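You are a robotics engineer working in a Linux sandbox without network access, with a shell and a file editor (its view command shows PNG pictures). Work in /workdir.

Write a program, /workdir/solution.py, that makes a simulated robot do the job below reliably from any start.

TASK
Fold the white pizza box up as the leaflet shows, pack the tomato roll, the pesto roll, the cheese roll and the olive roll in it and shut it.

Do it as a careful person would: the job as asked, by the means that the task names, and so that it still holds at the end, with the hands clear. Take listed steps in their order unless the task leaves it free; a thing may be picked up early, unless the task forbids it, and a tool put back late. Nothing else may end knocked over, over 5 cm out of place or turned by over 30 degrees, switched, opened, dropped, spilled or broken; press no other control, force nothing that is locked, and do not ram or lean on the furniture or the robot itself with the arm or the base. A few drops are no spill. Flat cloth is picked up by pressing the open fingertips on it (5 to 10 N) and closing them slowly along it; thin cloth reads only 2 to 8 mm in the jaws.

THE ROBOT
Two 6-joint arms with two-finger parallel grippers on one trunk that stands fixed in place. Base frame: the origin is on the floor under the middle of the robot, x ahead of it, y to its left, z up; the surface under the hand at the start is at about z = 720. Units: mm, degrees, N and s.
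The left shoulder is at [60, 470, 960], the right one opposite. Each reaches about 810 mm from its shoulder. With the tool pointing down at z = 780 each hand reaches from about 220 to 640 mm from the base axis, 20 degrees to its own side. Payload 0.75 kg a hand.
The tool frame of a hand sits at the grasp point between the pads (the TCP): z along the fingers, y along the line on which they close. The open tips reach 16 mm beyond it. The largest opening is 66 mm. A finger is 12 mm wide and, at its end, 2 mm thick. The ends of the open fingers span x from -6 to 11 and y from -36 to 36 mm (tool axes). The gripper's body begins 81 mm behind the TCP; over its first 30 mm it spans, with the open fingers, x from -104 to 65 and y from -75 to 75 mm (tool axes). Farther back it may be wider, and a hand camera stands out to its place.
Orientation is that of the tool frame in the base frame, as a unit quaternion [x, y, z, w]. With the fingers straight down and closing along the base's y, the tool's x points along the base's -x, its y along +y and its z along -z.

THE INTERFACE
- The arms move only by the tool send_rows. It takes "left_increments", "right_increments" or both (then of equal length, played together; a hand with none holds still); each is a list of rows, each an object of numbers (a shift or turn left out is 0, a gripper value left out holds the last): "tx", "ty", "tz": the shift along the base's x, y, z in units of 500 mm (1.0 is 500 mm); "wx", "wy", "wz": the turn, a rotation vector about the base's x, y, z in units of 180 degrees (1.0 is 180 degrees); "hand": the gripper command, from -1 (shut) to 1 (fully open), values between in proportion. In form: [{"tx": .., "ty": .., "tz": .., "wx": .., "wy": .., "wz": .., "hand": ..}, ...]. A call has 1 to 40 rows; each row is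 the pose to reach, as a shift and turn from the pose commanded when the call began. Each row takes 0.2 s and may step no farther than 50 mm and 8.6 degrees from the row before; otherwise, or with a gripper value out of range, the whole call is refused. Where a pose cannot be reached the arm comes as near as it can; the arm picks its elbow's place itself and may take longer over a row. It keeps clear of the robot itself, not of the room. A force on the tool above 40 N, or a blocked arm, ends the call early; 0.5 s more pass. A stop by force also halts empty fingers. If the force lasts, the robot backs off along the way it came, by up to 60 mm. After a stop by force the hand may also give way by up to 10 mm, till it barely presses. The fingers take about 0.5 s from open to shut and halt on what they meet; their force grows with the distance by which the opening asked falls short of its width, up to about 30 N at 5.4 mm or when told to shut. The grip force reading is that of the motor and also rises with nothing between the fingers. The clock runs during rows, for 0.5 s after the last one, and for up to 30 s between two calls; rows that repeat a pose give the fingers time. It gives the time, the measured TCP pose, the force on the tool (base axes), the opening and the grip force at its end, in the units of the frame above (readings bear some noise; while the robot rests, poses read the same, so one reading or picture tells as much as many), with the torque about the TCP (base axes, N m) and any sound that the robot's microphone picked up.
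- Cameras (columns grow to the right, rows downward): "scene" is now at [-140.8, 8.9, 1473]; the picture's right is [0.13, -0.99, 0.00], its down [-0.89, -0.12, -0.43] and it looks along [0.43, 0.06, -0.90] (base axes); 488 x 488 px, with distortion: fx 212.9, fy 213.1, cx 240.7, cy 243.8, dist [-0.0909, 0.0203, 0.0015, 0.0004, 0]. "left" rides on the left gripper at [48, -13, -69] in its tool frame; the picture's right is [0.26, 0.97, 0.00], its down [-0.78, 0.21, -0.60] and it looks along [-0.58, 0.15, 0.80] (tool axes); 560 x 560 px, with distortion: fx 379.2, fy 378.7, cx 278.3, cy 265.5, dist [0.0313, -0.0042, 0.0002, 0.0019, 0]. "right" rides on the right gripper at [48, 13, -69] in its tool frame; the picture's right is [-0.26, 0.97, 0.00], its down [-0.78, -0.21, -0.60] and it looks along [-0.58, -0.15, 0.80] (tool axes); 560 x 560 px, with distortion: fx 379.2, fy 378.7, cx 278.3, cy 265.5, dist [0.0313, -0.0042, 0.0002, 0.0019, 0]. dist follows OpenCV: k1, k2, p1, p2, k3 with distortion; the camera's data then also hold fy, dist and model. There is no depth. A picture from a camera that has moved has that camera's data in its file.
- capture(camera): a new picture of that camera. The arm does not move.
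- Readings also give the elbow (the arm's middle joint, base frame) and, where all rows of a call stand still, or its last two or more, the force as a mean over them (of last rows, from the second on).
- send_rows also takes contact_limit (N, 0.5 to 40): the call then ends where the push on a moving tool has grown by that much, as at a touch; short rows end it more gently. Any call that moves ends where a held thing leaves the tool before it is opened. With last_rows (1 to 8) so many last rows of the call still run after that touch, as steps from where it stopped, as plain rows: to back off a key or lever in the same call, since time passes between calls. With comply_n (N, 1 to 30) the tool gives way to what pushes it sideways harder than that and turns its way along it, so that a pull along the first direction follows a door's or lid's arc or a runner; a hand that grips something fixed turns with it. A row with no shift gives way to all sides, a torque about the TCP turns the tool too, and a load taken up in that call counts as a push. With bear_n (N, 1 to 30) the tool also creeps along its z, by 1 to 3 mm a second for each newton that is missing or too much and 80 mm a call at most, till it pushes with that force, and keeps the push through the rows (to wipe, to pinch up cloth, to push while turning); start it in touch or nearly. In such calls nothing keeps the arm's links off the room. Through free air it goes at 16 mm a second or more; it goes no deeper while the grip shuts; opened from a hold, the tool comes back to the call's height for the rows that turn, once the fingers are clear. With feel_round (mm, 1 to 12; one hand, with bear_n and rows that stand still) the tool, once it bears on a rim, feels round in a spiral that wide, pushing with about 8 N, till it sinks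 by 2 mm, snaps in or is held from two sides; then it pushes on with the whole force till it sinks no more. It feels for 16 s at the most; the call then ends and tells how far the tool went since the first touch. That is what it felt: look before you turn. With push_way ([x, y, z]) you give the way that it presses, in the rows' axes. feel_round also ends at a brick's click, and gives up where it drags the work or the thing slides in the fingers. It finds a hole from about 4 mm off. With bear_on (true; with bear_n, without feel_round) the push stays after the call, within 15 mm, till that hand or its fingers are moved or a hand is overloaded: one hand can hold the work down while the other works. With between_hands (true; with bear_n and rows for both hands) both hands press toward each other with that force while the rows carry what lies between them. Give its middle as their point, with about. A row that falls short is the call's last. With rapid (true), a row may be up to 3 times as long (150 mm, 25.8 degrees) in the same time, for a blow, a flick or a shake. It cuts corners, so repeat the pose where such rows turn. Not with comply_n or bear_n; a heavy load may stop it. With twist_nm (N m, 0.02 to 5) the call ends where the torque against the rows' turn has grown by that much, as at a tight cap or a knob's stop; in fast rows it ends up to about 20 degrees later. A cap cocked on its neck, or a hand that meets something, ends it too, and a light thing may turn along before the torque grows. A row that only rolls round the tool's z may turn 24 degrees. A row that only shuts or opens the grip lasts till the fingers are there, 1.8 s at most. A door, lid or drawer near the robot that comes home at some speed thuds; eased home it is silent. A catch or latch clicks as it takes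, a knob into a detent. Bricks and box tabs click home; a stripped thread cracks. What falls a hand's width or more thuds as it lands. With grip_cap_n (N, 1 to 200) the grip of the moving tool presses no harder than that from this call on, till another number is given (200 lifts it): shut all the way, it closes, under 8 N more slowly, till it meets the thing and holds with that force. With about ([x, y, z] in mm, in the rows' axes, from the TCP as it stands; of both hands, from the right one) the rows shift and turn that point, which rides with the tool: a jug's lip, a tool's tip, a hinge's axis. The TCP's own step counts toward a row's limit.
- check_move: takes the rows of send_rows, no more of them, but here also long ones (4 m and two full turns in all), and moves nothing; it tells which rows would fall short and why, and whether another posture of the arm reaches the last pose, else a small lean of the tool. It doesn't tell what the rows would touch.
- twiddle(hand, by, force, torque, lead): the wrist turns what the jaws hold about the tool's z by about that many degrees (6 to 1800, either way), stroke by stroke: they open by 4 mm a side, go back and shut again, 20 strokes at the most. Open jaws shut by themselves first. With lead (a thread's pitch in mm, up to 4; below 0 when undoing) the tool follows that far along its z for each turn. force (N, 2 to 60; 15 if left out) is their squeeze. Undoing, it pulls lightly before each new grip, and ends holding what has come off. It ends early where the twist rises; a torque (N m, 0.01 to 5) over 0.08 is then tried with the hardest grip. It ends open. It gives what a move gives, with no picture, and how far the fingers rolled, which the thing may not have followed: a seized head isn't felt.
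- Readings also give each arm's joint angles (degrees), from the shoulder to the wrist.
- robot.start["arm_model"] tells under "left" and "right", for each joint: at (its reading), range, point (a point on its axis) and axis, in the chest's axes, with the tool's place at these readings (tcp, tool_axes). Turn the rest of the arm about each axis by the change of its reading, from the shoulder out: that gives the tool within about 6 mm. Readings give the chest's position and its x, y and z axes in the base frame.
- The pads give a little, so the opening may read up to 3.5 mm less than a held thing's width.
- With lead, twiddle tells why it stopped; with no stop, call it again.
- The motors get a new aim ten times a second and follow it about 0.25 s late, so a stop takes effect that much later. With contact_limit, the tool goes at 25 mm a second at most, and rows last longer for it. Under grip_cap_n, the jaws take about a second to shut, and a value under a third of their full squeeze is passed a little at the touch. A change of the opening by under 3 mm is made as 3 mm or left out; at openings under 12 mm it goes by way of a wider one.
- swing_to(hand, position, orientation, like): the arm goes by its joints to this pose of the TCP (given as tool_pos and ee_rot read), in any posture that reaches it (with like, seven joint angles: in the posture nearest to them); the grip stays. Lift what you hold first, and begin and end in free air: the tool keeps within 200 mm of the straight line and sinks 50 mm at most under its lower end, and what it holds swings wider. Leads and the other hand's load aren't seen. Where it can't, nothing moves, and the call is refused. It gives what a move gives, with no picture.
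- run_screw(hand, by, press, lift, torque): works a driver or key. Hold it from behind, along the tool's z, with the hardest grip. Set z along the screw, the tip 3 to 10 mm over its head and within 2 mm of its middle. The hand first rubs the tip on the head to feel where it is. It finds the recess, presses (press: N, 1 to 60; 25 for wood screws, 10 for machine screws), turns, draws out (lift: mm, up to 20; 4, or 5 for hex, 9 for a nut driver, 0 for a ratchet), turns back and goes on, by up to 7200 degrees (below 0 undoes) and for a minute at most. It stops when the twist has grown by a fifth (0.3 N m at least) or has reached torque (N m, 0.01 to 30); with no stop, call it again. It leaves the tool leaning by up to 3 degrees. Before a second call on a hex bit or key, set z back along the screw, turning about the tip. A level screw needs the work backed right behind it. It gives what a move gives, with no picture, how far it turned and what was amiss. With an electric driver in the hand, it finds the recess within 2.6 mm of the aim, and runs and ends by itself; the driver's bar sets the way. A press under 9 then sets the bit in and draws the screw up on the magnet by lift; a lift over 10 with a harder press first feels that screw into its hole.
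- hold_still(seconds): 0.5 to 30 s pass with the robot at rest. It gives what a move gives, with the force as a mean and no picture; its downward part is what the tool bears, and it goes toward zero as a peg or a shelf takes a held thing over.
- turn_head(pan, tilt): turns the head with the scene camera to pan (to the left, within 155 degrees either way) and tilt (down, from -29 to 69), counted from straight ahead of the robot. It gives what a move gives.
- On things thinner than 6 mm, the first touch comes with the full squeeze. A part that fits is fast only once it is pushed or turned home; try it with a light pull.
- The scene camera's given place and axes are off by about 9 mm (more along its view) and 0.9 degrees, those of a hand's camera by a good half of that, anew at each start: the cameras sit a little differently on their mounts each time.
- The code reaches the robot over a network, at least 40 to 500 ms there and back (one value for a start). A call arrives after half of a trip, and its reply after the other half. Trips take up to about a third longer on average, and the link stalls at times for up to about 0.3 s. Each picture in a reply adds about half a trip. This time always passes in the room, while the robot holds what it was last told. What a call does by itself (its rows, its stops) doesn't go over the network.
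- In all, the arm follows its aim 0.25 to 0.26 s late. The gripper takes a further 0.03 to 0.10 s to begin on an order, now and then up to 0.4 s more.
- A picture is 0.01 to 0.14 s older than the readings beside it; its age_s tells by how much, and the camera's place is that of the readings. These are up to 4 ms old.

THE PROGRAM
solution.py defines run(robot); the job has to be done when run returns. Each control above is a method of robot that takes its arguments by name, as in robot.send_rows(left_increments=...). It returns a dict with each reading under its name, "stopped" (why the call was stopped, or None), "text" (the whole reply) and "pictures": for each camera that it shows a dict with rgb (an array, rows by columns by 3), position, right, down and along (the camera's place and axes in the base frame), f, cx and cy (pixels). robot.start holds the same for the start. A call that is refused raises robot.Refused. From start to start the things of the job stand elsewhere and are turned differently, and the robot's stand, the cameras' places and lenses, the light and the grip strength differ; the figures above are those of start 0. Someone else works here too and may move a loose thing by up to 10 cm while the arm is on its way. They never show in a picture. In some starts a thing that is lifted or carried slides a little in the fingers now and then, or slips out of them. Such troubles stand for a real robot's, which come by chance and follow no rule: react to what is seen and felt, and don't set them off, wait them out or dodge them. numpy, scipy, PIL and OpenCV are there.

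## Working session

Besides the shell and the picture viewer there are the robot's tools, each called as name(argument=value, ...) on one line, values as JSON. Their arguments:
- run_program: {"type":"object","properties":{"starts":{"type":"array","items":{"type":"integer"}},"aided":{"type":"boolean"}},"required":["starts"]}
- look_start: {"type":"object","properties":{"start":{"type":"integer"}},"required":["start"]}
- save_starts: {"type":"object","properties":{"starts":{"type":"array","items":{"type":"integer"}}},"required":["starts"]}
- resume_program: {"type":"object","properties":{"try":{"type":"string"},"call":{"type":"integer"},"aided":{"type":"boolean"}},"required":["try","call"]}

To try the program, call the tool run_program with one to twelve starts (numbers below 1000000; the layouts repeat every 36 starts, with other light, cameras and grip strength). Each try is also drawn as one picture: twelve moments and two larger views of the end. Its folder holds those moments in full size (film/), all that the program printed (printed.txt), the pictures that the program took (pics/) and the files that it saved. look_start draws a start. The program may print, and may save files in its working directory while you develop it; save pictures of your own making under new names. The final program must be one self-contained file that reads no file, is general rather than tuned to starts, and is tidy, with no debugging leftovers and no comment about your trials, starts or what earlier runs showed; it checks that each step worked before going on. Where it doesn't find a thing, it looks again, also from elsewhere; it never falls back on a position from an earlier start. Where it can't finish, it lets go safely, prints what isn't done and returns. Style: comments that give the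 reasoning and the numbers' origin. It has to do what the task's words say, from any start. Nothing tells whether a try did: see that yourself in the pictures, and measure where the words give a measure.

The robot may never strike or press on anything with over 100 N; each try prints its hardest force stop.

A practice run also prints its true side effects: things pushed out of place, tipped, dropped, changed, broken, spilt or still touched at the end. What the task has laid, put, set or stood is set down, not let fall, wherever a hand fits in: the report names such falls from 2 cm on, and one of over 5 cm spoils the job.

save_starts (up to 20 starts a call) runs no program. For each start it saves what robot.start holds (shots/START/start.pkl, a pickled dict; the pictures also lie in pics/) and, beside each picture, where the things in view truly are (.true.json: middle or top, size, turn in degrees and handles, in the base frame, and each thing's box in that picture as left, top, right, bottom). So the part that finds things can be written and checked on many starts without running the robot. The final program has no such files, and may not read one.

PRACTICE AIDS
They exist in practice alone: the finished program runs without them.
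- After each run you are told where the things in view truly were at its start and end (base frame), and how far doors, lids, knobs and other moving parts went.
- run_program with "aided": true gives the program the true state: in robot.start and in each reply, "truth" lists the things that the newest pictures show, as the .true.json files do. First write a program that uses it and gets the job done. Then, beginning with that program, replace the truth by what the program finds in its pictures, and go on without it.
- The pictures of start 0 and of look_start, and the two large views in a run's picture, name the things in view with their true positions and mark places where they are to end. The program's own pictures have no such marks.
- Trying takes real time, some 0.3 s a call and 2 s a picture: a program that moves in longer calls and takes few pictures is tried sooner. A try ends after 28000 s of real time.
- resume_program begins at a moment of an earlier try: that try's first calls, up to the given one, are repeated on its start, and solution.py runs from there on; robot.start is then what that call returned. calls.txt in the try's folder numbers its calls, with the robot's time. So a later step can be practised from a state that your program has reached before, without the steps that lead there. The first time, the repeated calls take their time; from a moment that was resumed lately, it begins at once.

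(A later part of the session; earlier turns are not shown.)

```bash
cd /workdir && wc -l src/*.py && cat src/a_arm.py
```

```text
  465 src/a_arm.py
  354 src/b_see.py
   54 src/c_food.py
  388 src/d_bench.py
  532 src/e_job.py
 1793 total
"""Fold the pizza box as its leaflet shows, pack the four rolls and shut the lid.

The flat blank is the yardstick: its outline calibrates both arms and their cameras. From then
on a hinged model of the box is fitted to the hand cameras' pictures before and after each fold.
The left hand does most of the folding while the right one holds the card, which slides at less
than a newton. Units are mm, degrees, N and s. A pose is (position, 3x3 axes) in the base frame.
"""
import re
from contextlib import suppress
from functools import cache
from itertools import islice, product

import cv2
import numpy as np
from scipy.ndimage import map_coordinates
from scipy.optimize import least_squares
from scipy.spatial.transform import Rotation


class GiveUp(Exception):
    """A step cannot be done."""


class Astray(Exception):
    """A thing is not where it was last seen, so the move has to be planned anew."""


# ---------------------------------------------------------------------------------- geometry

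TABLE = 720.0
UP = np.array([0, 0, 1.0])
DOWN = np.diag([-1.0, 1.0, -1.0])  # the tool's axes with the fingers down, closing along y
NO_PUSH = np.zeros(3)


def ray(angle):
    return np.array([np.cos(np.radians(angle)), np.sin(np.radians(angle))])


def rx(angle):
    c, s = ray(angle)
    return np.array([[1, 0, 0], [0, c, -s], [0, s, c]])


def ry(angle):
    c, s = ray(angle)
    return np.array([[c, 0, s], [0, 1, 0], [-s, 0, c]])


def rz(angle):
    c, s = ray(angle)
    return np.array([[c, -s, 0], [s, c, 0], [0, 0, 1]])


def turn(vector):
    return Rotation.from_rotvec(np.asarray(vector, float), degrees=True).as_matrix()


def rotvec(axes):
    return Rotation.from_matrix(axes).as_rotvec(degrees=True)


def bearing(vector):
    return np.degrees(np.arctan2(vector[1], vector[0]))


def place(spot, points):
    """Points of a thing that lies on the table at spot = (x, y, yaw), in the base frame."""
    return np.asarray(points, float) @ rz(spot[2]).T + [spot[0], spot[1], TABLE]


def moved(pose, shift):
    return pose[0] + shift, pose[1]


def line(start, end, mm, degrees):
    """Poses on the straight way after start, at most so far apart."""
    shift, spin = end[0] - start[0], rotvec(end[1] @ start[1].T)
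    n = int(max(np.linalg.norm(shift) / mm, np.linalg.norm(spin) / degrees) + 0.999) or 1
    return [(start[0] + shift * i / n, turn(spin * i / n) @ start[1]) for i in range(1, n + 1)]


def span(first, last, step):
    """Evenly spaced values after first, up to last."""
    return np.linspace(first, last, int(abs(last - first) / step) + 2)[1:]


# -------------------------------------------------------------------------------- kinematics

# From robot.start["arm_model"]: link lengths, and the upper arm's built-in kink. The right
# arm's turning joints count the other way round than the left one's.
SHOULDER = {'left': np.array([60, 470, 960.0]), 'right': np.array([60, -470, 960.0])}
SENSE = {'left': -1, 'right': 1}
UPPER_ARM, KINK, FOREARM, HAND = 305.94, 11.31, 300.0, 200.0
TIP = np.array([4.3, 0, 16.0])  # between the fingers' ends, in the tool's axes
WIDE = 66.0  # the largest opening

# Balls (x, y, z, radius in the tool's axes) round the gripper's body, camera and fingers.
BALLS = np.array([(0, 55, -96, 25), (0, -55, -96, 25), (0, 20, -96, 30), (0, -20, -96, 30),
                  (-80, 0, -100, 28), (-45, 0, -115, 28), (45, 0, -80, 25), (4, 30, 0, 10),
                  (4, -30, 0, 10), (4, 38, -35, 20), (4, -38, -35, 20), (4, 42, -65, 25),
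                  (4, -42, -65, 25), (0, 0, -140, 40), (0, 0, -200, 38)], float)
# Corners of the open fingers, which thicken toward the hand, and of the body behind them.
OPEN_HAND = np.array([[4.3 + x * (6 + 0.07 * d), y * (33 + 0.26 * d * outer), 16 - d]
                      for d, x, y, outer in product(range(0, 80, 8), (1, -1), (1, -1), (0, 1))]
                     + [[x, y, -81] for x, y in product((-30, 30), range(-75, 76, 25))] + [[-104, 0, -81], [65, 0, -60]])
PLATFORM_X, PLATFORM_Z = 185, 833  # the front upper edge of the plate that the arms stand on


def links(side, q):
    """The tool's pose, and each joint's axis and a point on it."""
    sense, shoulder = SENSE[side], SHOULDER[side]
    waist = rz(sense * q[0])
    elbow = shoulder + waist @ ry(q[1] + KINK) @ [0, 0, UPPER_ARM]
    forearm = waist @ ry(q[1] + q[2])
    wrist = elbow + forearm[:, 2] * FOREARM
    rolled = forearm @ rz(sense * q[3])
    tool = rolled @ ry(q[4]) @ rz(sense * q[5])
    axes = np.array([sense * UP, waist[:, 1], waist[:, 1], sense * forearm[:, 2], rolled[:, 1],
                     sense * tool[:, 2]])
    points = np.array([shoulder, shoulder, elbow, wrist, wrist, wrist])
    return wrist + tool[:, 2] * HAND, tool, axes, points


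def forward(side, q):
    return links(side, q)[:2]


def inverse(side, pose, near=None):
    """Joint angles for a pose, with the wrist nearest to near; None if it is too far away."""
    sense, wrist = SENSE[side], pose[0] - pose[1][:, 2] * HAND - SHOULDER[side]
    cosine = (wrist @ wrist - UPPER_ARM ** 2 - FOREARM ** 2) / (2 * UPPER_ARM * FOREARM)
    if abs(cosine) > 1:
        return None
    waist, bend = bearing(wrist), np.degrees(np.arccos(cosine))
    tilt = bearing([wrist[2], np.hypot(*wrist[:2])]) - bearing([UPPER_ARM, 0] + FOREARM * ray(bend))
    m = (rz(waist) @ ry(tilt + bend)).T @ pose[1]
    pitch = np.degrees(np.arccos(np.clip(m[2, 2], -1, 1)))
    ways = np.array([[sense * waist, tilt - KINK, bend + KINK, sense * bearing(k * m[:2, 2]),
                      k * pitch, sense * bearing([-k * m[2, 0], k * m[2, 1]])] for k in (1, -1)])
    if near is None:
        return ways[0]
    ways[:, 3::2] = near[3::2] + (ways[:, 3::2] - near[3::2] + 180) % 360 - 180
    return ways[abs(ways - near).sum(1).argmin()]


def jacobian(side, q):
    """Metres and radians of the tool for a radian of each joint."""
    position, _, axes, points = links(side, q)
    return np.vstack([np.cross(axes, position - points).T / 1000, axes.T])


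def gravity(side, q):
    """The links' weight as a torque at each joint, in N m."""
    _, tool, axes, points = links(side, q)
    shoulder, elbow, wrist = points[1:4]
    # Kilograms, centre, and how many joints carry it; the masses are fitted to the arm's sag.
    masses = [(0.95, shoulder + 0.68 * (elbow - shoulder), 2),
              (0.4, elbow + 0.35 * (wrist - elbow), 3), (0.35, elbow + 0.8 * (wrist - elbow), 4),
              (0.1, wrist + tool @ [0, 0, 45], 5), (0.65, wrist + tool @ [-8, 0, 115], 6)]
    torque = np.zeros(6)
    for mass, centre, n in masses:
        arm = (centre - points[:n]) / 1000
        torque[:n] += 9.81 * mass * (arm[:, 0] * axes[:n, 1] - arm[:, 1] * axes[:n, 0])
    return torque


def balls(side, q):
    """Centres and radii of the balls round the hand and the forearm."""
    position, tool, _, points = links(side, q)
    forearm = points[3] + np.outer([0.2, 0.4, 0.6, 0.8, 1], points[2] - points[3])
    return np.vstack([position + BALLS[:, :3] @ tool.T, forearm]), np.r_[BALLS[:, 3], [35] * 5]


def at(point, axes, opening=0.0):
    """The pose that puts the fingers' ends on a point.

    With an opening it is the end of the finger on the tool's +y side; below 0, the other one.
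    """
    return np.asarray(point, float) - axes @ (TIP + [0, opening / 2, 0]), axes


def leaning(point, heading, lean):
    """The pose in which both fingers, 12 mm wide, stand on a level face and point outward by lean."""
    return at(point + 6 * ray(lean)[1] * UP, rz(heading) @ ry(-lean) @ DOWN)


# -------------------------------------------------------------------------------------- arms

# How each joint falls short of its command, fitted to commands and readings: degrees per N m
# of the links' weight, degrees lost to friction (fixed, and per N m), and degrees per N m that
# the command has to lie beyond a contact to press on it.
SAG = np.array([0, 0.187, 0.131, 0.93, 0.69, 0])
FRICTION = np.array([0.2, 0.56, 0.42, 0.12, 0.2, 0.15])
LOAD_FRICTION = np.array([0, 0.08, 0.026, 0, 0, 0])
GIVE = np.array([0.3, 0.22, 0.25, 1.5, 1.5, 1.5])


class Arm:
    """One soft arm: where it truly is, and what to command so that it gets somewhere."""

    def __init__(self, side, reading):
        self.side, self.other = side, None
        self.errors = np.zeros(12)  # joint offsets; shift and turn of the camera on its mount
        self.friction = np.ones(6)  # this arm's friction, as a share of the usual
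        self.doubt = np.eye(12) * 0.25 ** 2  # covariance of the commanded pose and the friction
        self.opening, self.push = WIDE, NO_PUSH
        self.read(reading)
        self.halt()
        centre, axes = camera_of(reading['pictures'][side])
        position, tool = forward(side, self.q)
        self.mount = tool.T @ (centre - position), tool.T @ axes  # of its camera

    def read(self, reading):
        side = self.side
        q = np.delete(reading[side + '_joint angles'], 2)
        # The position is read more finely than the angles, so it polishes the first three.
        j = np.radians(1000) * jacobian(side, q)[:3, :3]
        miss = reading[side + '_tool_pos'] - forward(side, q)[0]
        q[:3] += np.linalg.solve(j.T @ j + np.eye(3), j.T @ miss)
        self.q, self.gap = q, reading[side + '_opening']

    def joints(self):
        return self.q + self.errors[:6]

    def pose(self):
        return forward(self.side, self.joints())

    def heading(self, point):
        return bearing(point - SHOULDER[self.side])

    def tip(self, sense=0):
        """The end of the finger on the tool's +y (1) or -y (-1) side, or the point between."""
        position, axes = self.pose()
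        return position + axes @ (TIP + [0, sense * self.gap / 2, 0])

    def above(self, pose, height):
        """A higher pose, from which shoulder and elbow both turn downward to reach this one.

        Friction then holds both back the same way, and the fingers land where they should.
        """
        q = inverse(self.side, pose)
        if q is None:
            return pose
        _, _, axes, points = links(self.side, q)
        way = np.cross(axes[1], 2 * points[3] - points[1] - points[2])
        return moved(pose, way * height / way[2])

    def halt(self):
        """After a stop the robot counts its rows from where the arm is."""
        self.commanded = forward(self.side, self.q - SAG * gravity(self.side, self.q))
        self.aim, self.goal, self.lead = self.q.copy(), self.pose(), np.zeros(6)
        self.doubt[:6] = self.doubt[:, :6] = 0
        self.doubt[:6, :6] = np.diag([6, 6, 6, 0.8, 0.8, 0.8]) ** 2

    def command(self, pose, push):
        """The pose to ask for, so that the tool comes to this one and presses with push."""
        q = inverse(self.side, pose, self.aim + self.errors[:6])
        if q is None:
            raise GiveUp(f'the {self.side} hand cannot reach {pose[0].round()}')
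        q = q - self.errors[:6]
        load = gravity(self.side, q)
        # Friction holds each joint back against the way that it last went.
        self.lead = np.clip(self.lead + (q - self.aim) / 0.06, -1, 1)
        self.aim = q
        if push[2] < -5:
            self.lead[1] = 1
        rub = self.lead * self.friction * (FRICTION + LOAD_FRICTION * abs(load))
        press = GIVE * (jacobian(self.side, q)[:3].T @ push)
        return forward(self.side, q - SAG * load + rub + press)

    def learn(self, before):
        """A Kalman step on the commanded pose and the friction, after a move through free air."""
        load, asked = gravity(self.side, self.q), inverse(self.side, self.commanded, self.q)
        sliding = (abs(self.lead) > 0.99) & ((self.q - before) * self.lead > 0.7)
        if asked is None or abs(self.q[4]) < 12 or not sliding.any():
            return
        j = jacobian(self.side, self.q)
        j = np.vstack([np.radians(1000) * j[:3], self.commanded[1].T @ j[3:]])
        rub = self.lead * (FRICTION + LOAD_FRICTION * abs(load))
        h = np.c_[np.linalg.inv(j), -np.diag(rub)][sliding]
        miss = (self.q - asked - SAG * load + rub * self.friction)[sliding]
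        noise = np.array([0.2, 0.2, 0.2, 0.5, 0.35, 0.5])[sliding]
        spread = h @ self.doubt @ h.T + np.diag(noise ** 2)
        if miss @ np.linalg.solve(spread, miss) > 40:  # so far off that it has met something
            return
        gain = self.doubt @ h.T @ np.linalg.inv(spread)
        step = gain @ miss
        self.doubt += np.diag(np.repeat([0.15, 0.02, 0.005, 0.005], 3) ** 2) - gain @ h @ self.doubt
        self.commanded = self.commanded[0] + step[:3], self.commanded[1] @ turn(step[3:6])
        self.friction = self.friction + step[6:]

    def apart(self, q):
        """The distance that the arm would keep from the other one."""
        mine, radii = balls(self.side, q)
        theirs, their_radii = balls(self.other.side, self.other.joints())
        return (np.linalg.norm(mine[:, None] - theirs, axis=2) - radii[:, None] - their_radii).min()

    def room(self, q):
        """The same, or that from the platform if it is less."""
        centres, radii = balls(self.side, q)
        plate = np.hypot(*np.maximum(centres[:, ::2] - [PLATFORM_X, PLATFORM_Z], 0).T) - radii - 16
        return min(self.apart(q), plate.min())

    def strain(self, poses):
        """How awkward a run of poses is; infinite where the arm cannot follow it."""
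        q, worst = None, 0
        for pose in poses:
            q = inverse(self.side, pose, q)
            # A few degrees inside the joints' ranges, and short of a stretched elbow.
            if q is None or q[1] > 66 or q[2] < 32 or q[4] > 121 or q[4] < -100:
                return np.inf
            room, rolls = self.room(q), abs(q[3::2])
            if room < 0 or rolls.max() > 168:
                return np.inf
            worst = max(worst, 2 * max(0, 25 - room) + max(0, 50 - q[2]) + max(0, 30 - abs(q[4]))
                        + np.maximum(rolls - 90, 0).sum() / 5)
        return worst

    def choose(self, options, poses_of, cost=lambda option: 0):
        """The way of doing a move that is least awkward and costs least."""
        options = list(options)
        marks = [self.strain(poses_of(option)) + cost(option) for option in options]
        if min(marks) == np.inf:
            raise GiveUp(f'the {self.side} hand cannot reach {poses_of(options[0])[0][0].round()}')
        return options[int(np.argmin(marks))]


class Rig:
    """Both arms. A waypoint is (pose, opening, push)."""

    def __init__(self, robot):
        self.robot, self.clicks = robot, 0
        self.left, self.right = self.arms = Arm('left', robot.start), Arm('right', robot.start)
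        self.left.other, self.right.other = self.right, self.left

    def take_in(self, reply):
        for arm in self.arms:
            arm.read(reply)
        self.clicks += sum(heard.count('click') for heard in re.findall('heard:.*', reply['text']))

    def send(self, paths, **options):
        """Play {arm: waypoints}; gives the reply and, if cut short, the waypoint it was at."""
        orders = {arm: [(arm.command(pose, push), opening) for pose, opening, push in path]
                  for arm, path in paths.items()}
        last = {arm: arm.commanded for arm in paths}
        rows, waypoint_of_row = {arm: [] for arm in paths}, []
        for i in range(len(next(iter(paths.values())))):
            # A row may step 50 mm and 8.6 degrees.
            n = max(len(line(last[arm], orders[arm][i][0], 48, 8.3)) for arm in paths)
            waypoint_of_row += [i] * n
            for arm in paths:
                (position, axes), opening = orders[arm][i]
                shift, spin = position - last[arm][0], rotvec(axes @ last[arm][1].T)
                rows[arm] += [(last[arm][0] + shift * k / n, turn(spin * k / n) @ last[arm][1], opening)
                              for k in range(1, n + 1)]
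                last[arm] = position, axes
        done = 0
        while done < len(waypoint_of_row):
            steps = {arm: np.array([[*(position - arm.commanded[0]) / 500,
                                     *rotvec(axes @ arm.commanded[1].T) / 180, 2 * opening / WIDE - 1]
                                    for position, axes, opening in rows[arm][done:done + 40]])
                     for arm in paths}
            # A call ends before its turn comes near half a circle, where the rotation vector jumps.
            n = min(np.r_[np.linalg.norm(s[:, 3:6], axis=1) > 0.94, True].argmax() for s in steps.values())
            keys = ('tx', 'ty', 'tz', 'wx', 'wy', 'wz', 'hand')
            reply = self.robot.send_rows(**options, **{
                arm.side + '_increments': [dict(zip(keys, row)) for row in steps[arm][:n].tolist()]
                for arm in paths})
            for arm in paths:
                arm.commanded = rows[arm][done + n - 1][:2]
            self.take_in(reply)
            if reply['stopped'] or 'approached as far' in reply['text']:
                for arm in self.arms if reply['stopped'] else paths:
                    arm.halt()
                row = re.search(r'row (\d+)', reply['stopped'] or '')
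                return reply, waypoint_of_row[done + min(n, int(row[1]) if row else n) - 1]
            done += n
        return reply, None

    def play(self, paths, free=False, carrying=False, **options):
        """Follow {arm: waypoints}; free says that the way leads through free air."""
        n = max(map(len, paths.values()))
        paths = {arm: path + path[-1:] * (n - len(path)) for arm, path in paths.items()}
        before = {arm: arm.q.copy() for arm in paths}
        # A stop also takes the push off the other hand, which then has to press again.
        holding = {arm: (arm.goal, arm.opening, arm.push) for arm in self.arms
                   if arm not in paths and arm.push.any()}
        for _ in range(12):
            for arm, path in paths.items():
                arm.goal, arm.opening, arm.push = path[-1]
            reply, reached = self.send(paths, **options)
            if reached is None:
                break
            free = False
            if carrying or 'held thing left' not in (reply['stopped'] or ''):
                for arm in paths:
                    arm.push = NO_PUSH
                if holding:
                    self.play({arm: [waypoint] * 2 for arm, waypoint in holding.items()})
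                break
            # Card that gives way between the fingers counts as lost too; the fold goes on.
            paths = {arm: path[reached:] for arm, path in paths.items()}
            n = len(next(iter(paths.values())))
            paths.update({arm: [waypoint] * n for arm, waypoint in holding.items()})
        if free:
            for arm in paths:
                arm.learn(before[arm])
        return reply

    def go(self, arm, *poses, opening=None, push=NO_PUSH, mm=15, degrees=7, rest=0, **options):
        """Straight lines through the poses, in rows of so many mm, then rest rows at the end."""
        opening, path = arm.opening if opening is None else opening, []
        for start, end in zip((arm.goal,) + poses, poses):
            path += [(pose, opening, np.array(push, float)) for pose in line(start, end, mm, degrees)]
        return self.play({arm: path + path[-1:] * rest}, **options)

    def trace(self, arm, waypoints, mm=6, degrees=5):
        """Straight lines through the waypoints, with the opening changing evenly on the way."""
        path, start, gap = [], arm.goal, arm.opening
        for end, opening, push in waypoints:
            poses = line(start, end, mm, degrees)
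            gaps = np.linspace(gap, opening, len(poses) + 1)[1:]
            path += [(pose, g, push) for pose, g in zip(poses, gaps)]
            start, gap = end, opening
        return self.play({arm: path})

    def grip(self, arm, opening, cap=200, rest=2, **options):
        return self.go(arm, arm.goal, opening=opening, rest=rest, grip_cap_n=cap, **options)

    def wait(self, seconds):
        self.take_in(self.robot.hold_still(seconds=seconds))

    def route(self, arm, pose, obstacles):
        """Joint angles along the lowest way to a pose that keeps clear of the obstacles' points."""
        def clearance(q):
            centres, radii = balls(arm.side, q)
            apart = np.linalg.norm(centres[:, None] - obstacles, axis=2).min(1)
            return min((np.minimum(apart, centres[:, 2] - TABLE) - radii).min(), arm.room(q))

        first, final = arm.aim + arm.errors[:6], inverse(arm.side, pose)
        if final is None:
            raise GiveUp(f'the {arm.side} hand cannot reach {pose[0].round()}')
        wanted, best = min(20, clearance(first), clearance(final)) - 3, (-np.inf, None)
        for up_first, up_last in ((0, 0), (0, 80), (80, 0), (80, 80), (0, 160), (160, 0), (160, 160)):
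            stops = [first, inverse(arm.side, moved(arm.goal, up_first * UP), first),
                     inverse(arm.side, moved(pose, up_last * UP), final), final]
            if any(q is None for q in stops):
                continue
            way = np.vstack([np.linspace(a, b, int(abs(b - a).max() / 1.5) + 2)[1:]
                             for a, b in zip(stops, stops[1:])])
            best = max(best, (min(map(clearance, way[::2])), way), key=lambda b: b[0])
            if best[0] >= wanted:
                break
        if best[1] is None:
            raise GiveUp(f'the {arm.side} arm is stretched too far')
        return best[1]

    def travel(self, arm, pose, obstacles, opening):
        path, last = [], arm.goal
        for q in self.route(arm, pose, obstacles):
            if len(line(last, forward(arm.side, q), 28, 6)) > 1:
                last = forward(arm.side, q)
                path.append((last, opening, NO_PUSH))
        return self.play({arm: path + [(pose, opening, NO_PUSH)] * 2}, free=True, grip_cap_n=200)
```

```bash
cd /workdir && cat src/b_see.py src/c_food.py
```

```text
# ----------------------------------------------------------------------------------- the box

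CARD = 3.0  # its thickness; the creases turn about the middle of it


def mirrored(half):
    return half + [(-u, v) for u, v in half[::-1]]


def panel_table():
    """name: (parent, a point of its crease, the way out from the crease, convex outline).

    All in the flat blank's own axes, as measured in close pictures of it: from the middle of
    the floor, v towards the lid and u to the right of that, which is away from the robot.
    """
    def strip(parent, half_width, crease, end):
        outline = mirrored([(half_width, crease), (half_width, end)])
        return parent, (0, crease), 90 * np.sign(end), outline

    panels = {'floor': (None, (0, 0), 0, mirrored([(99, -94), (99, 94)])),
              'front wall': strip('floor', 100, -94, -145.1),
              'wall top': strip('front wall', 95.5, -145.1, -152),
              'inner wall': strip('wall top', 95.5, -152, -201.5),
              'back wall': strip('floor', 99, 94, 145),
              'lid': strip('back wall', 94.3, 145, 323),
              'lid flap': ('lid', (0, 323), 90, mirrored([(88, 323), (79, 364.5)]))}
    side = [(99, -91), (150.2, -91), (150.2, 91), (99, 91)]
    ear = [(102.2, 90.7), (148.2, 90.7), (148.2, 129), (140, 150), (102.2, 150)]
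    wing = [(94.3, 149.5), (105, 152.5), (120, 166.5), (137, 194), (137, 298), (94.3, 315)]
    for name, s in (('far', 1), ('near', -1)):
        panels[name + ' side'] = 'floor', (s * 99, 0), 90 - s * 90, np.array(side) * [s, 1]
        panels[name + ' wing'] = 'lid', (s * 94.3, 285), 90 - s * 90, np.array(wing) * [s, 1]
        for end, e in (('front', -1), ('back', 1)):
            outline = np.array(ear) * [s, e]
            panels[f'{name} {end} ear'] = name + ' side', (s * 127, e * 90.7), e * 90, outline
    return panels


class Panel:
    """One stiff piece of the card, with points along its rim and all over it."""

    def __init__(self, parent, crease, way_out, outline):
        self.parent, self.crease, self.way_out = parent, np.array([*crease, 0.0]), way_out
        corners = np.array(outline, float)
        ends = np.roll(corners, -1, 0)
        lengths = np.linalg.norm(ends - corners, axis=1)
        normals = (ends - corners)[:, ::-1] * [1, -1] / lengths[:, None]
        self.normals = normals * np.sign(((corners - corners.mean(0)) * normals).sum(1))[:, None]
        self.limits = (corners * self.normals).sum(1)
        rim = [[*(a + (b - a) * t), 0, *normal, 0]
               for a, b, normal, length in zip(corners, ends, self.normals, lengths) if length > 8
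               for t in np.linspace(3 / length, 1 - 3 / length, max(2, int(length / 5)))]
        self.rim, self.outward = np.hsplit(np.array(rim), 2)
        self.width = ((corners - crease) @ ray(way_out)).max()
        low, high = corners.min(0), corners.max(0)
        grid = np.mgrid[low[0]:high[0]:22, low[1]:high[1]:22, 0:1].reshape(3, -1).T
        self.inside = grid[self.holds(grid)]

    def holds(self, points, margin=0.0):
        return (points[:, :2] @ self.normals.T <= self.limits + margin).all(1)


PANELS = {name: Panel(*shape) for name, shape in panel_table().items()}
for piece in PANELS.values():
    piece.cut = ~np.any([other.holds(piece.rim + piece.outward, 0.1) for other in PANELS.values()], 0)


class Box:
    """The box's spot (x, y, yaw) and the angles of its creases, 0 when flat."""

    def __init__(self, spot, angles=()):
        self.spot = np.array(spot, float)
        self.angles = {**dict.fromkeys(PANELS, 0.0), **dict(angles)}

    def but(self, spot=None, angles=()):
        return Box(self.spot if spot is None else spot, {**self.angles, **dict(angles)})

    def frames(self):
        """name: (shift, axes) that take the flat blank's points to where that panel is now."""
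        frames = {None: (place(self.spot, [0, 0, CARD / 2]), rz(self.spot[2]))}
        for name, panel in PANELS.items():
            shift, axes = frames[panel.parent]
            if self.angles[name]:
                folded = axes @ rz(panel.way_out) @ ry(-self.angles[name]) @ rz(-panel.way_out)
                shift, axes = shift + (axes - folded) @ panel.crease, folded
            frames[name] = shift, axes
        return frames

    def crease(self, name):
        """A point of a crease, and axes there: x out along the unfolded flap, z out of its inside."""
        panel = PANELS[name]
        shift, axes = self.frames()[panel.parent]
        return shift + axes @ panel.crease, axes @ rz(panel.way_out)

    def cloud(self, every=3):
        """Points all over the card, with every so many of those along the rims."""
        frames = self.frames()
        return np.vstack([frames[name][0] + np.vstack([panel.rim[::every], panel.inside]) @ frames[name][1].T
                          for name, panel in PANELS.items()])

    def edges(self, eye):
        """The rim points that, seen from eye, have white card on one side only.

        Gives for each its panel's number and, on the flat blank, the point, the way to the dark
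        side and the way along the rim.
        """
        frames, found = self.frames(), []
        for k, (name, panel) in enumerate(PANELS.items()):
            shift, axes = frames[name]
            local_eye = axes.T @ (eye - shift)
            sight = local_eye - panel.rim
            sight /= np.linalg.norm(sight, axis=1)[:, None]
            face, along = np.sign(local_eye[2]) * UP, np.cross(panel.outward, UP)
            # Rims that no crease joins to another panel show their brown cut, if they face the eye.
            brown = panel.cut & ((sight * panel.outward).sum(1) > 0.4)
            # An upright outer face may get its light from the table alone, and then looks like wood.
            white = (local_eye[2] > 0 or axes[2, 2] < -0.5) & (brown | (abs(sight[:, 2]) > 0.08))
            same = np.ones((len(sight), 1))
            found += [np.c_[k * same, panel.rim + face * CARD / 2, panel.outward - np.outer(brown, face),
                            along, panel.outward, brown, 0 * same][white],
                      np.c_[k * same, panel.rim - face * CARD / 2, face * same,
                            along, -face * same, brown, same][brown]]
        found = np.vstack(found)
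        owner, (flat, dark, along, off) = found[:, 0].astype(int), np.hsplit(found[:, 1:13], 4)
        brown, rear = found[:, 13:].T > 0
        beside, hidden, backed = self.points(owner, flat + 2 * off), False, False
        for k, (name, panel) in enumerate(PANELS.items()):
            shift, axes = frames[name]
            local_eye, sight = axes.T @ (eye - shift), (beside - eye) @ axes
            depth = -local_eye[2] / np.where(sight[:, 2] == 0, 1e-9, sight[:, 2])
            hit = (owner != k) & (depth > 0) & panel.holds(local_eye + sight * depth[:, None], 1.5)
            hidden, backed = hidden | hit & (depth < 1), backed | hit
        # A cut's rear rim shows only against white card, a face's rim only against its cut or wood.
        seen = ~hidden & np.where(rear, backed, brown | ~backed)
        return owner[seen], flat[seen], dark[seen], along[seen]

    def points(self, owner, flat):
        frames = self.frames()
        shifts, axes = (np.array([frames[name][k] for name in PANELS]) for k in (0, 1))
        return shifts[owner] + np.einsum('nij,nj->ni', axes[owner], flat)


def outer_face(end, lengths, angles):
    """(v, z) on the card's outside, so far along each panel before (-1) or behind (1) the floor."""
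    total = np.cumsum(angles)
    v, z = [94, CARD / 2] + ray(total) @ lengths + CARD / 2 * ray(total[-1] - 90)
    return np.array([end * v, z])


def carried_by(name):
    """The numbers of a panel and of those that hang on it."""
    family = {name}
    for other, panel in PANELS.items():
        if panel.parent in family:
            family.add(other)
    return [k for k, other in enumerate(PANELS) if other in family]


# ------------------------------------------------------------------------------------ seeing

def camera_of(picture):
    u, _, v = np.linalg.svd(np.array([picture['right'], picture['down'], picture['along']]).T)
    return np.array(picture['position'], float), u @ v


class View:
    """A picture with its lens, and the place of its camera."""

    def __init__(self, picture, arm=None):
        self.rgb = picture['rgb'].astype(np.float32)
        self.lens = [picture[key] for key in ('f', 'fy', 'cx', 'cy')] + list(picture['dist'][:4])
        self.told = self.camera = camera_of(picture)
        if arm:
            self.side, self.q = arm.side, arm.q.copy()
            self.camera = self.corrected(arm.errors)
        smooth = cv2.GaussianBlur(self.rgb, (0, 0), 0.8)
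        red, green, blue = np.moveaxis(smooth, 2, 0)
        # The robot is the only large black thing over the table.
        dark = (smooth.max(2) < 0.36 * np.percentile(smooth.max(2), 90)).astype(np.uint8)
        size = 11 if arm else 3
        dark = cv2.morphologyEx(dark, cv2.MORPH_OPEN, np.ones((size, size)))
        self.open = cv2.dilate(dark, np.ones((size + 2, size + 2))) == 0
        # Wood and the card's brown cut have about half as much blue as red, whatever the shade;
        # the board has three fifths as much green as red, the table four fifths.
        self.white = (blue - 0.5 * red) / 100
        self.reddish = (red - green) / (red + 20) / 0.2
        self.bright = np.log(green + 20)

    def corrected(self, errors):
        """The hand camera's place, given the errors of its arm."""
        (read, read_axes), (true, axes) = forward(self.side, self.q), forward(self.side, self.q + errors[:6])
        return (true + axes @ (read_axes.T @ (self.told[0] - read) + errors[6:9]),
                axes @ turn(errors[9:]) @ read_axes.T @ self.told[1])

    def pixels(self, points, camera=None):
        centre, axes = camera or self.camera
        fx, fy, cx, cy, k1, k2, p1, p2 = self.lens
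        x, y, z = np.moveaxis((points - centre) @ axes, -1, 0)
        x, y = x / np.maximum(z, 5), y / np.maximum(z, 5)
        r = np.minimum(x * x + y * y, 3)  # beyond the picture's corners the lens model fails
        radial = 1 + k1 * r + k2 * r * r
        return np.stack([fx * (x * radial + 2 * p1 * x * y + p2 * (r + 2 * x * x)) + cx,
                         fy * (y * radial + 2 * p2 * x * y + p1 * (r + 2 * y * y)) + cy], -1)

    def sample(self, image, pixels):
        """The image at the nearest pixels; 0 outside it."""
        padded = np.pad(image, [(1, 1)] * 2 + [(0, 0)] * (image.ndim - 2))
        index = np.clip(pixels + 1.5, 0, len(padded) - 1).astype(int)
        return padded[index[..., 1], index[..., 0]]

    def normals(self, points, outward, along):
        """Pixels of edge points, and the edge's outward normal in the picture."""
        pixels = self.pixels(points)
        across = (self.pixels(points + along) - pixels)[:, ::-1] * [1, -1]
        across *= np.sign((across * (self.pixels(points + outward) - pixels)).sum(1))[:, None]
        return pixels, across / (np.linalg.norm(across, axis=1)[:, None] + 1e-9)

    def slopes(self, image, blur):
        """The way in which the image falls; every clear edge counts the same, as about 1."""
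        smooth = cv2.GaussianBlur(image, (0, 0), blur)
        slopes = -np.dstack(np.gradient(smooth)[::-1]) * blur * 2.5 / 0.35
        slopes /= np.maximum(1, np.linalg.norm(slopes, axis=2))[..., None]
        return slopes * self.open[..., None]

    def search(self, image, edges, spot, reach, turns, step):
        """Slide and turn a thing's edges (points, outward, along) to where the image falls off."""
        middle, best = place(spot, [0, 0, 0]), (-np.inf, spot)
        pixel = np.linalg.norm(middle - self.camera[0]) / self.lens[0]
        slopes = self.slopes(image, max(1.2, 0.65 * step / pixel))
        shifts = np.mgrid[-reach:reach + 1:step, -reach:reach + 1:step, 0:1].reshape(3, -1).T
        points, outward, along = (e[::len(e) // 150 + 1] for e in edges)
        for angle in turns:
            axes = rz(angle)
            turned = middle + (points - middle) @ axes.T
            normals = self.normals(turned, outward @ axes.T, along @ axes.T)[1]
            score = (self.sample(slopes, self.pixels(turned + shifts[:, None])) * normals).sum(2).mean(1)
            best = max(best, (score.max(), spot + [*shifts[score.argmax(), :2], angle]), key=lambda b: b[0])
        return best

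    def align(self, box):
        """Turn the camera, by up to 13 degrees, to where the box's outline fits the picture best."""
        centre, axes = self.camera
        points, outward, along = (e[::len(e) // 150 + 1] for e in self.box_edges(box))
        turns = turn(np.mgrid[-13:13.1, -13:13.1, -10:10.1:2.5].reshape(3, -1).T)
        pixels = self.pixels((points - centre) @ axes @ turns, (0, np.eye(3)))
        normals = self.normals(points, outward, along)[1]
        score = (self.sample(self.slopes(self.white, 5), pixels) * normals).sum((1, 2))
        self.camera = centre, axes @ turns[score.argmax()]

    def nearest_edges(self, image, pixels, normals, reach):
        """Where the image falls most steeply near each pixel, along its normal, and if it does."""
        steps = np.arange(-reach - 1, reach + 1.1, 0.5)
        probes = pixels[:, None] + normals[:, None] * steps[:, None]
        values = map_coordinates(image, [probes[..., 1], probes[..., 0]], order=1, mode='nearest')
        fall = (values[:, :-2] - values[:, 2:]) * self.sample(self.open, probes[:, 1:-1])
        k = (fall * np.exp(-0.5 * (steps[1:-1] / reach) ** 2))[:, 1:-1].argmax(1) + 1
        before, peak, after = (fall[np.arange(len(k)), k + i] for i in (-1, 0, 1))
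        vertex = 0.5 * (before - after) / np.minimum(before - 2 * peak + after, -1e-6)
        return pixels + normals * (steps[1:-1][k] + 0.5 * np.clip(vertex, -1, 1))[:, None], peak > 0.06

    def box_edges(self, box, edges=None):
        """The box's visible edges in the base frame: points, outward and along."""
        owner, flat, outward, along = edges or box.edges(self.camera[0])
        points = box.points(owner, flat)
        return points, box.points(owner, flat + outward) - points, box.points(owner, flat + along) - points

    def scan(self, box, name):
        """The box with that angle of a crease at which its flap's edges show best."""
        slopes = self.slopes(self.white, 2)

        def score(trial):
            owner, *_ = edges = trial.edges(self.camera[0])
            pixels, normals = self.normals(*self.box_edges(trial, edges))
            # Rims of two panels that fall on one edge of the picture have to share it.
            twice = ((np.linalg.norm(pixels[:, None] - pixels, axis=2) < 5) & (owner[:, None] != owner)
                     & (normals @ normals.T > 0.9)).any(1)
            # An edge that is in plain view and doesn't show counts against the angle, and so
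            # does a difference from what is expected.
            falls = [(self.sample(slopes, pixels + k * normals) * normals).sum(1) for k in (-3, 0, 3)]
            marks = np.max(falls, 0) - 0.4 * self.sample(self.open, pixels)
            return (marks / (1 + twice)).sum() - abs(trial.angles[name] - box.angles[name]) / 10

        return max((box.but(angles={name: angle}) for angle in range(-21, 97, 3)), key=score)

    def fit(self, box, creases=(), reaches=(9, 5, 3), doubt=40, slack=1):
        """Fit the box's spot, which may be off by doubt mm, and these creases to the nearest edges.

        The camera may be off by slack times 1.5 mm and 0.3 degrees. Gives the box, the edges
        found (points, pixels, normals), and for each panel how many were found and looked for.
        """
        start, first_camera = box, self.camera
        # The other folded creases get a little play, lest their errors shift the spot.
        loose = [name for name, angle in box.angles.items() if name not in creases
                 and (angle or box.angles[PANELS[name].parent or name])]
        spread = np.r_[doubt, doubt, doubt / 3, slack * np.repeat([1.5, 0.3], 3),
                       [15] * len(creases), [2] * len(loose)]

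        def guess(x):
            angles = {name: start.angles[name] + change for name, change in zip([*creases, *loose], x[9:])}
            return start.but(start.spot + x[:3], angles), (first_camera[0] + x[3:6], turn(x[6:9]) @ first_camera[1])

        def misses(x):
            trial, camera = guess(x)
            return ((self.pixels(trial.points(owner, flat), camera) - found) * normals).sum(1)

        x = np.zeros(len(spread))
        for reach in reaches:
            edges = box.edges(self.camera[0])
            pixels, normals = self.normals(*self.box_edges(box, edges))
            in_view = self.sample(self.open, pixels)
            found, good = self.nearest_edges(self.white, pixels, normals, reach)
            owner, flat, found, normals = (e[good & in_view] for e in (edges[0], edges[1], found, normals))
            for _ in range(3):
                # Far misses are other edges. Neighbours err alike, so each counts as 2.5 px off.
                weight = 0.4 / np.sqrt(1 + (misses(x) / max(0.6, reach / 5)) ** 2)
                x = least_squares(lambda x: np.r_[weight * misses(x), x / spread], x, max_nfev=2).x
            box, self.camera = guess(x)
        close = abs(misses(x)) < 1.5
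        counts = np.array([np.bincount(o, minlength=len(PANELS)) for o in (owner[close], edges[0][in_view])])
        self.camera = first_camera
        return box, (box.points(owner, flat)[close], found[close], normals[close]), counts

    def vagueness(self, box, creases):
        """How far off a fit to this view would leave the spot and the creases, in mm and degrees."""
        owner, flat, *_ = edges = box.edges(self.camera[0])
        pixels, normals = self.normals(*self.box_edges(box, edges))
        trials = ([box.but(box.spot + step) for step in np.eye(3)]
                  + [box.but(angles={name: box.angles[name] + 1}) for name in creases])
        # Raised flaps stand less surely than what lies on the table.
        weight = np.where(box.points(owner, flat)[:, 2] < TABLE + 8, 0.4, 0.2) * self.sample(self.open, pixels)
        j = weight * [((self.pixels(trial.points(owner, flat)) - pixels) * normals).sum(1) for trial in trials]
        return np.sqrt(np.trace(np.linalg.inv(j @ j.T + 0.01 * np.eye(len(j)))))

    def locate(self, start, creases, reach):
        """The share of the box's edges that show, and the box, found within reach mm of start."""
        turns = np.linspace(-1, 1, 9 + reach // 10) * reach / 4
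        spot = self.search(self.white, self.box_edges(start), start.spot, reach, turns, 4 + reach / 30)[1]
        box = self.fit(start.but(spot))[0]
        for name in creases:
            box = self.scan(box, name)
        box, _, (found, sought) = self.fit(box, creases)
        box = start.but(box.spot, {name: box.angles[name] for name in creases})
        for panels in map(carried_by, creases[:1]):
            if found[panels].sum() < max(5, 0.5 * sought[panels].sum()):
                return 0, box
        return found.sum() / max(66, sought.sum()), box

    def from_above(self, middle, reach, step):
        """Points of the level plane through middle, rows along x, and their colours."""
        grid = middle + np.moveaxis(np.mgrid[-reach:reach:step, -reach:reach:step, 0:1][..., 0], 0, 2)
        pixels = self.pixels(grid).astype(np.float32)
        return grid, cv2.remap(self.rgb, pixels, None, cv2.INTER_LINEAR)


# ----------------------------------------------------------------------- the board and rolls

BOARD_HALF, BOARD_HEIGHT = 97.0, 12.0  # it measures 190 by 200
ROLL_RADIUS, ROLL_HEIGHT = 26.5, 20.0
ROLLS = ('tomato', 'pesto', 'cheese', 'olive')


def board_edges(spot):
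    """Points along the board's rim, with the ways outward and along."""
    rim = np.array([[BOARD_HALF, t, BOARD_HEIGHT / 2, 1, 0, 0, 0, 1, 0] for t in range(-88, 89, 8)], float)
    rim = np.vstack([(rim.reshape(-1, 3) @ rz(k).T).reshape(-1, 9) for k in range(0, 360, 90)])
    return place(spot, rim[:, :3]), rim[:, 3:6] @ rz(spot[2]).T, rim[:, 6:] @ rz(spot[2]).T


def find_board(view, near, reach):
    """How clearly the board shows, and its spot; it is so square that its yaw counts within 90 degrees."""
    # It is redder than the table. Whatever is less red than most of the picture counts as table.
    spot, image = np.array([*near[:2], 0.0]), 1.4 * np.clip(view.reddish, np.median(view.reddish[view.open]), 2.2)
    score, spot = view.search(image, board_edges(spot), spot, reach, range(-45, 45, 5), 6)
    return score, view.search(image, board_edges(spot), spot, 9, range(-4, 5), 3)[1]


def find_rolls(view, middle, reach):
    """The rolls whose tops are level with middle: (filling, the middle of the top)."""
    grid, rgb = view.from_above(middle, reach, 1.0)
    # On a spiral all edges face its middle. Doubled angles make dark and light edges alike.
    smooth = cv2.GaussianBlur(np.log(rgb + 20), (0, 0), 0.8)
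    slope = np.gradient(smooth, axis=0) + 1j * np.gradient(smooth, axis=1)
    facing = (slope ** 2).sum(2) / ((abs(slope) ** 2).sum(2) + 0.04 ** 2)
    x, y = np.mgrid[-27:28, -27:28]
    radius = np.hypot(x, y)
    ring = (radius > 3) & (radius < ROLL_RADIUS)
    kernel = np.exp(2j * np.arctan2(y, x)) * ring / ring.sum()
    score = sum(cv2.filter2D(part(facing), -1, part(kernel), borderType=cv2.BORDER_CONSTANT)
                for part in (np.real, np.imag))
    rolls = []
    while score.max() > 0.31:  # a spiral scores 0.4 to 0.7, straight edges up to 0.25
        top = grid[np.unravel_index(score.argmax(), score.shape)]
        distance = np.linalg.norm(grid - top, axis=2)
        rolls.append((filling(rgb[distance < 19] + 1), top))
        score[distance < 45] = 0
    return sorted(rolls, key=lambda roll: ROLLS.index(roll[0]))


def filling(colours):
    """Which roll has these colours on its top: green, black, red or only yellow with the dough."""
    red, green, _ = colours.T
    if np.percentile(green / red, 85) > 1.08:
        return 'pesto'
    if np.percentile(red, 15) < 0.55 * np.percentile(red, 90):
        return 'olive'
    return 'tomato' if np.percentile(green / red, 15) < 0.55 else 'cheese'
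```

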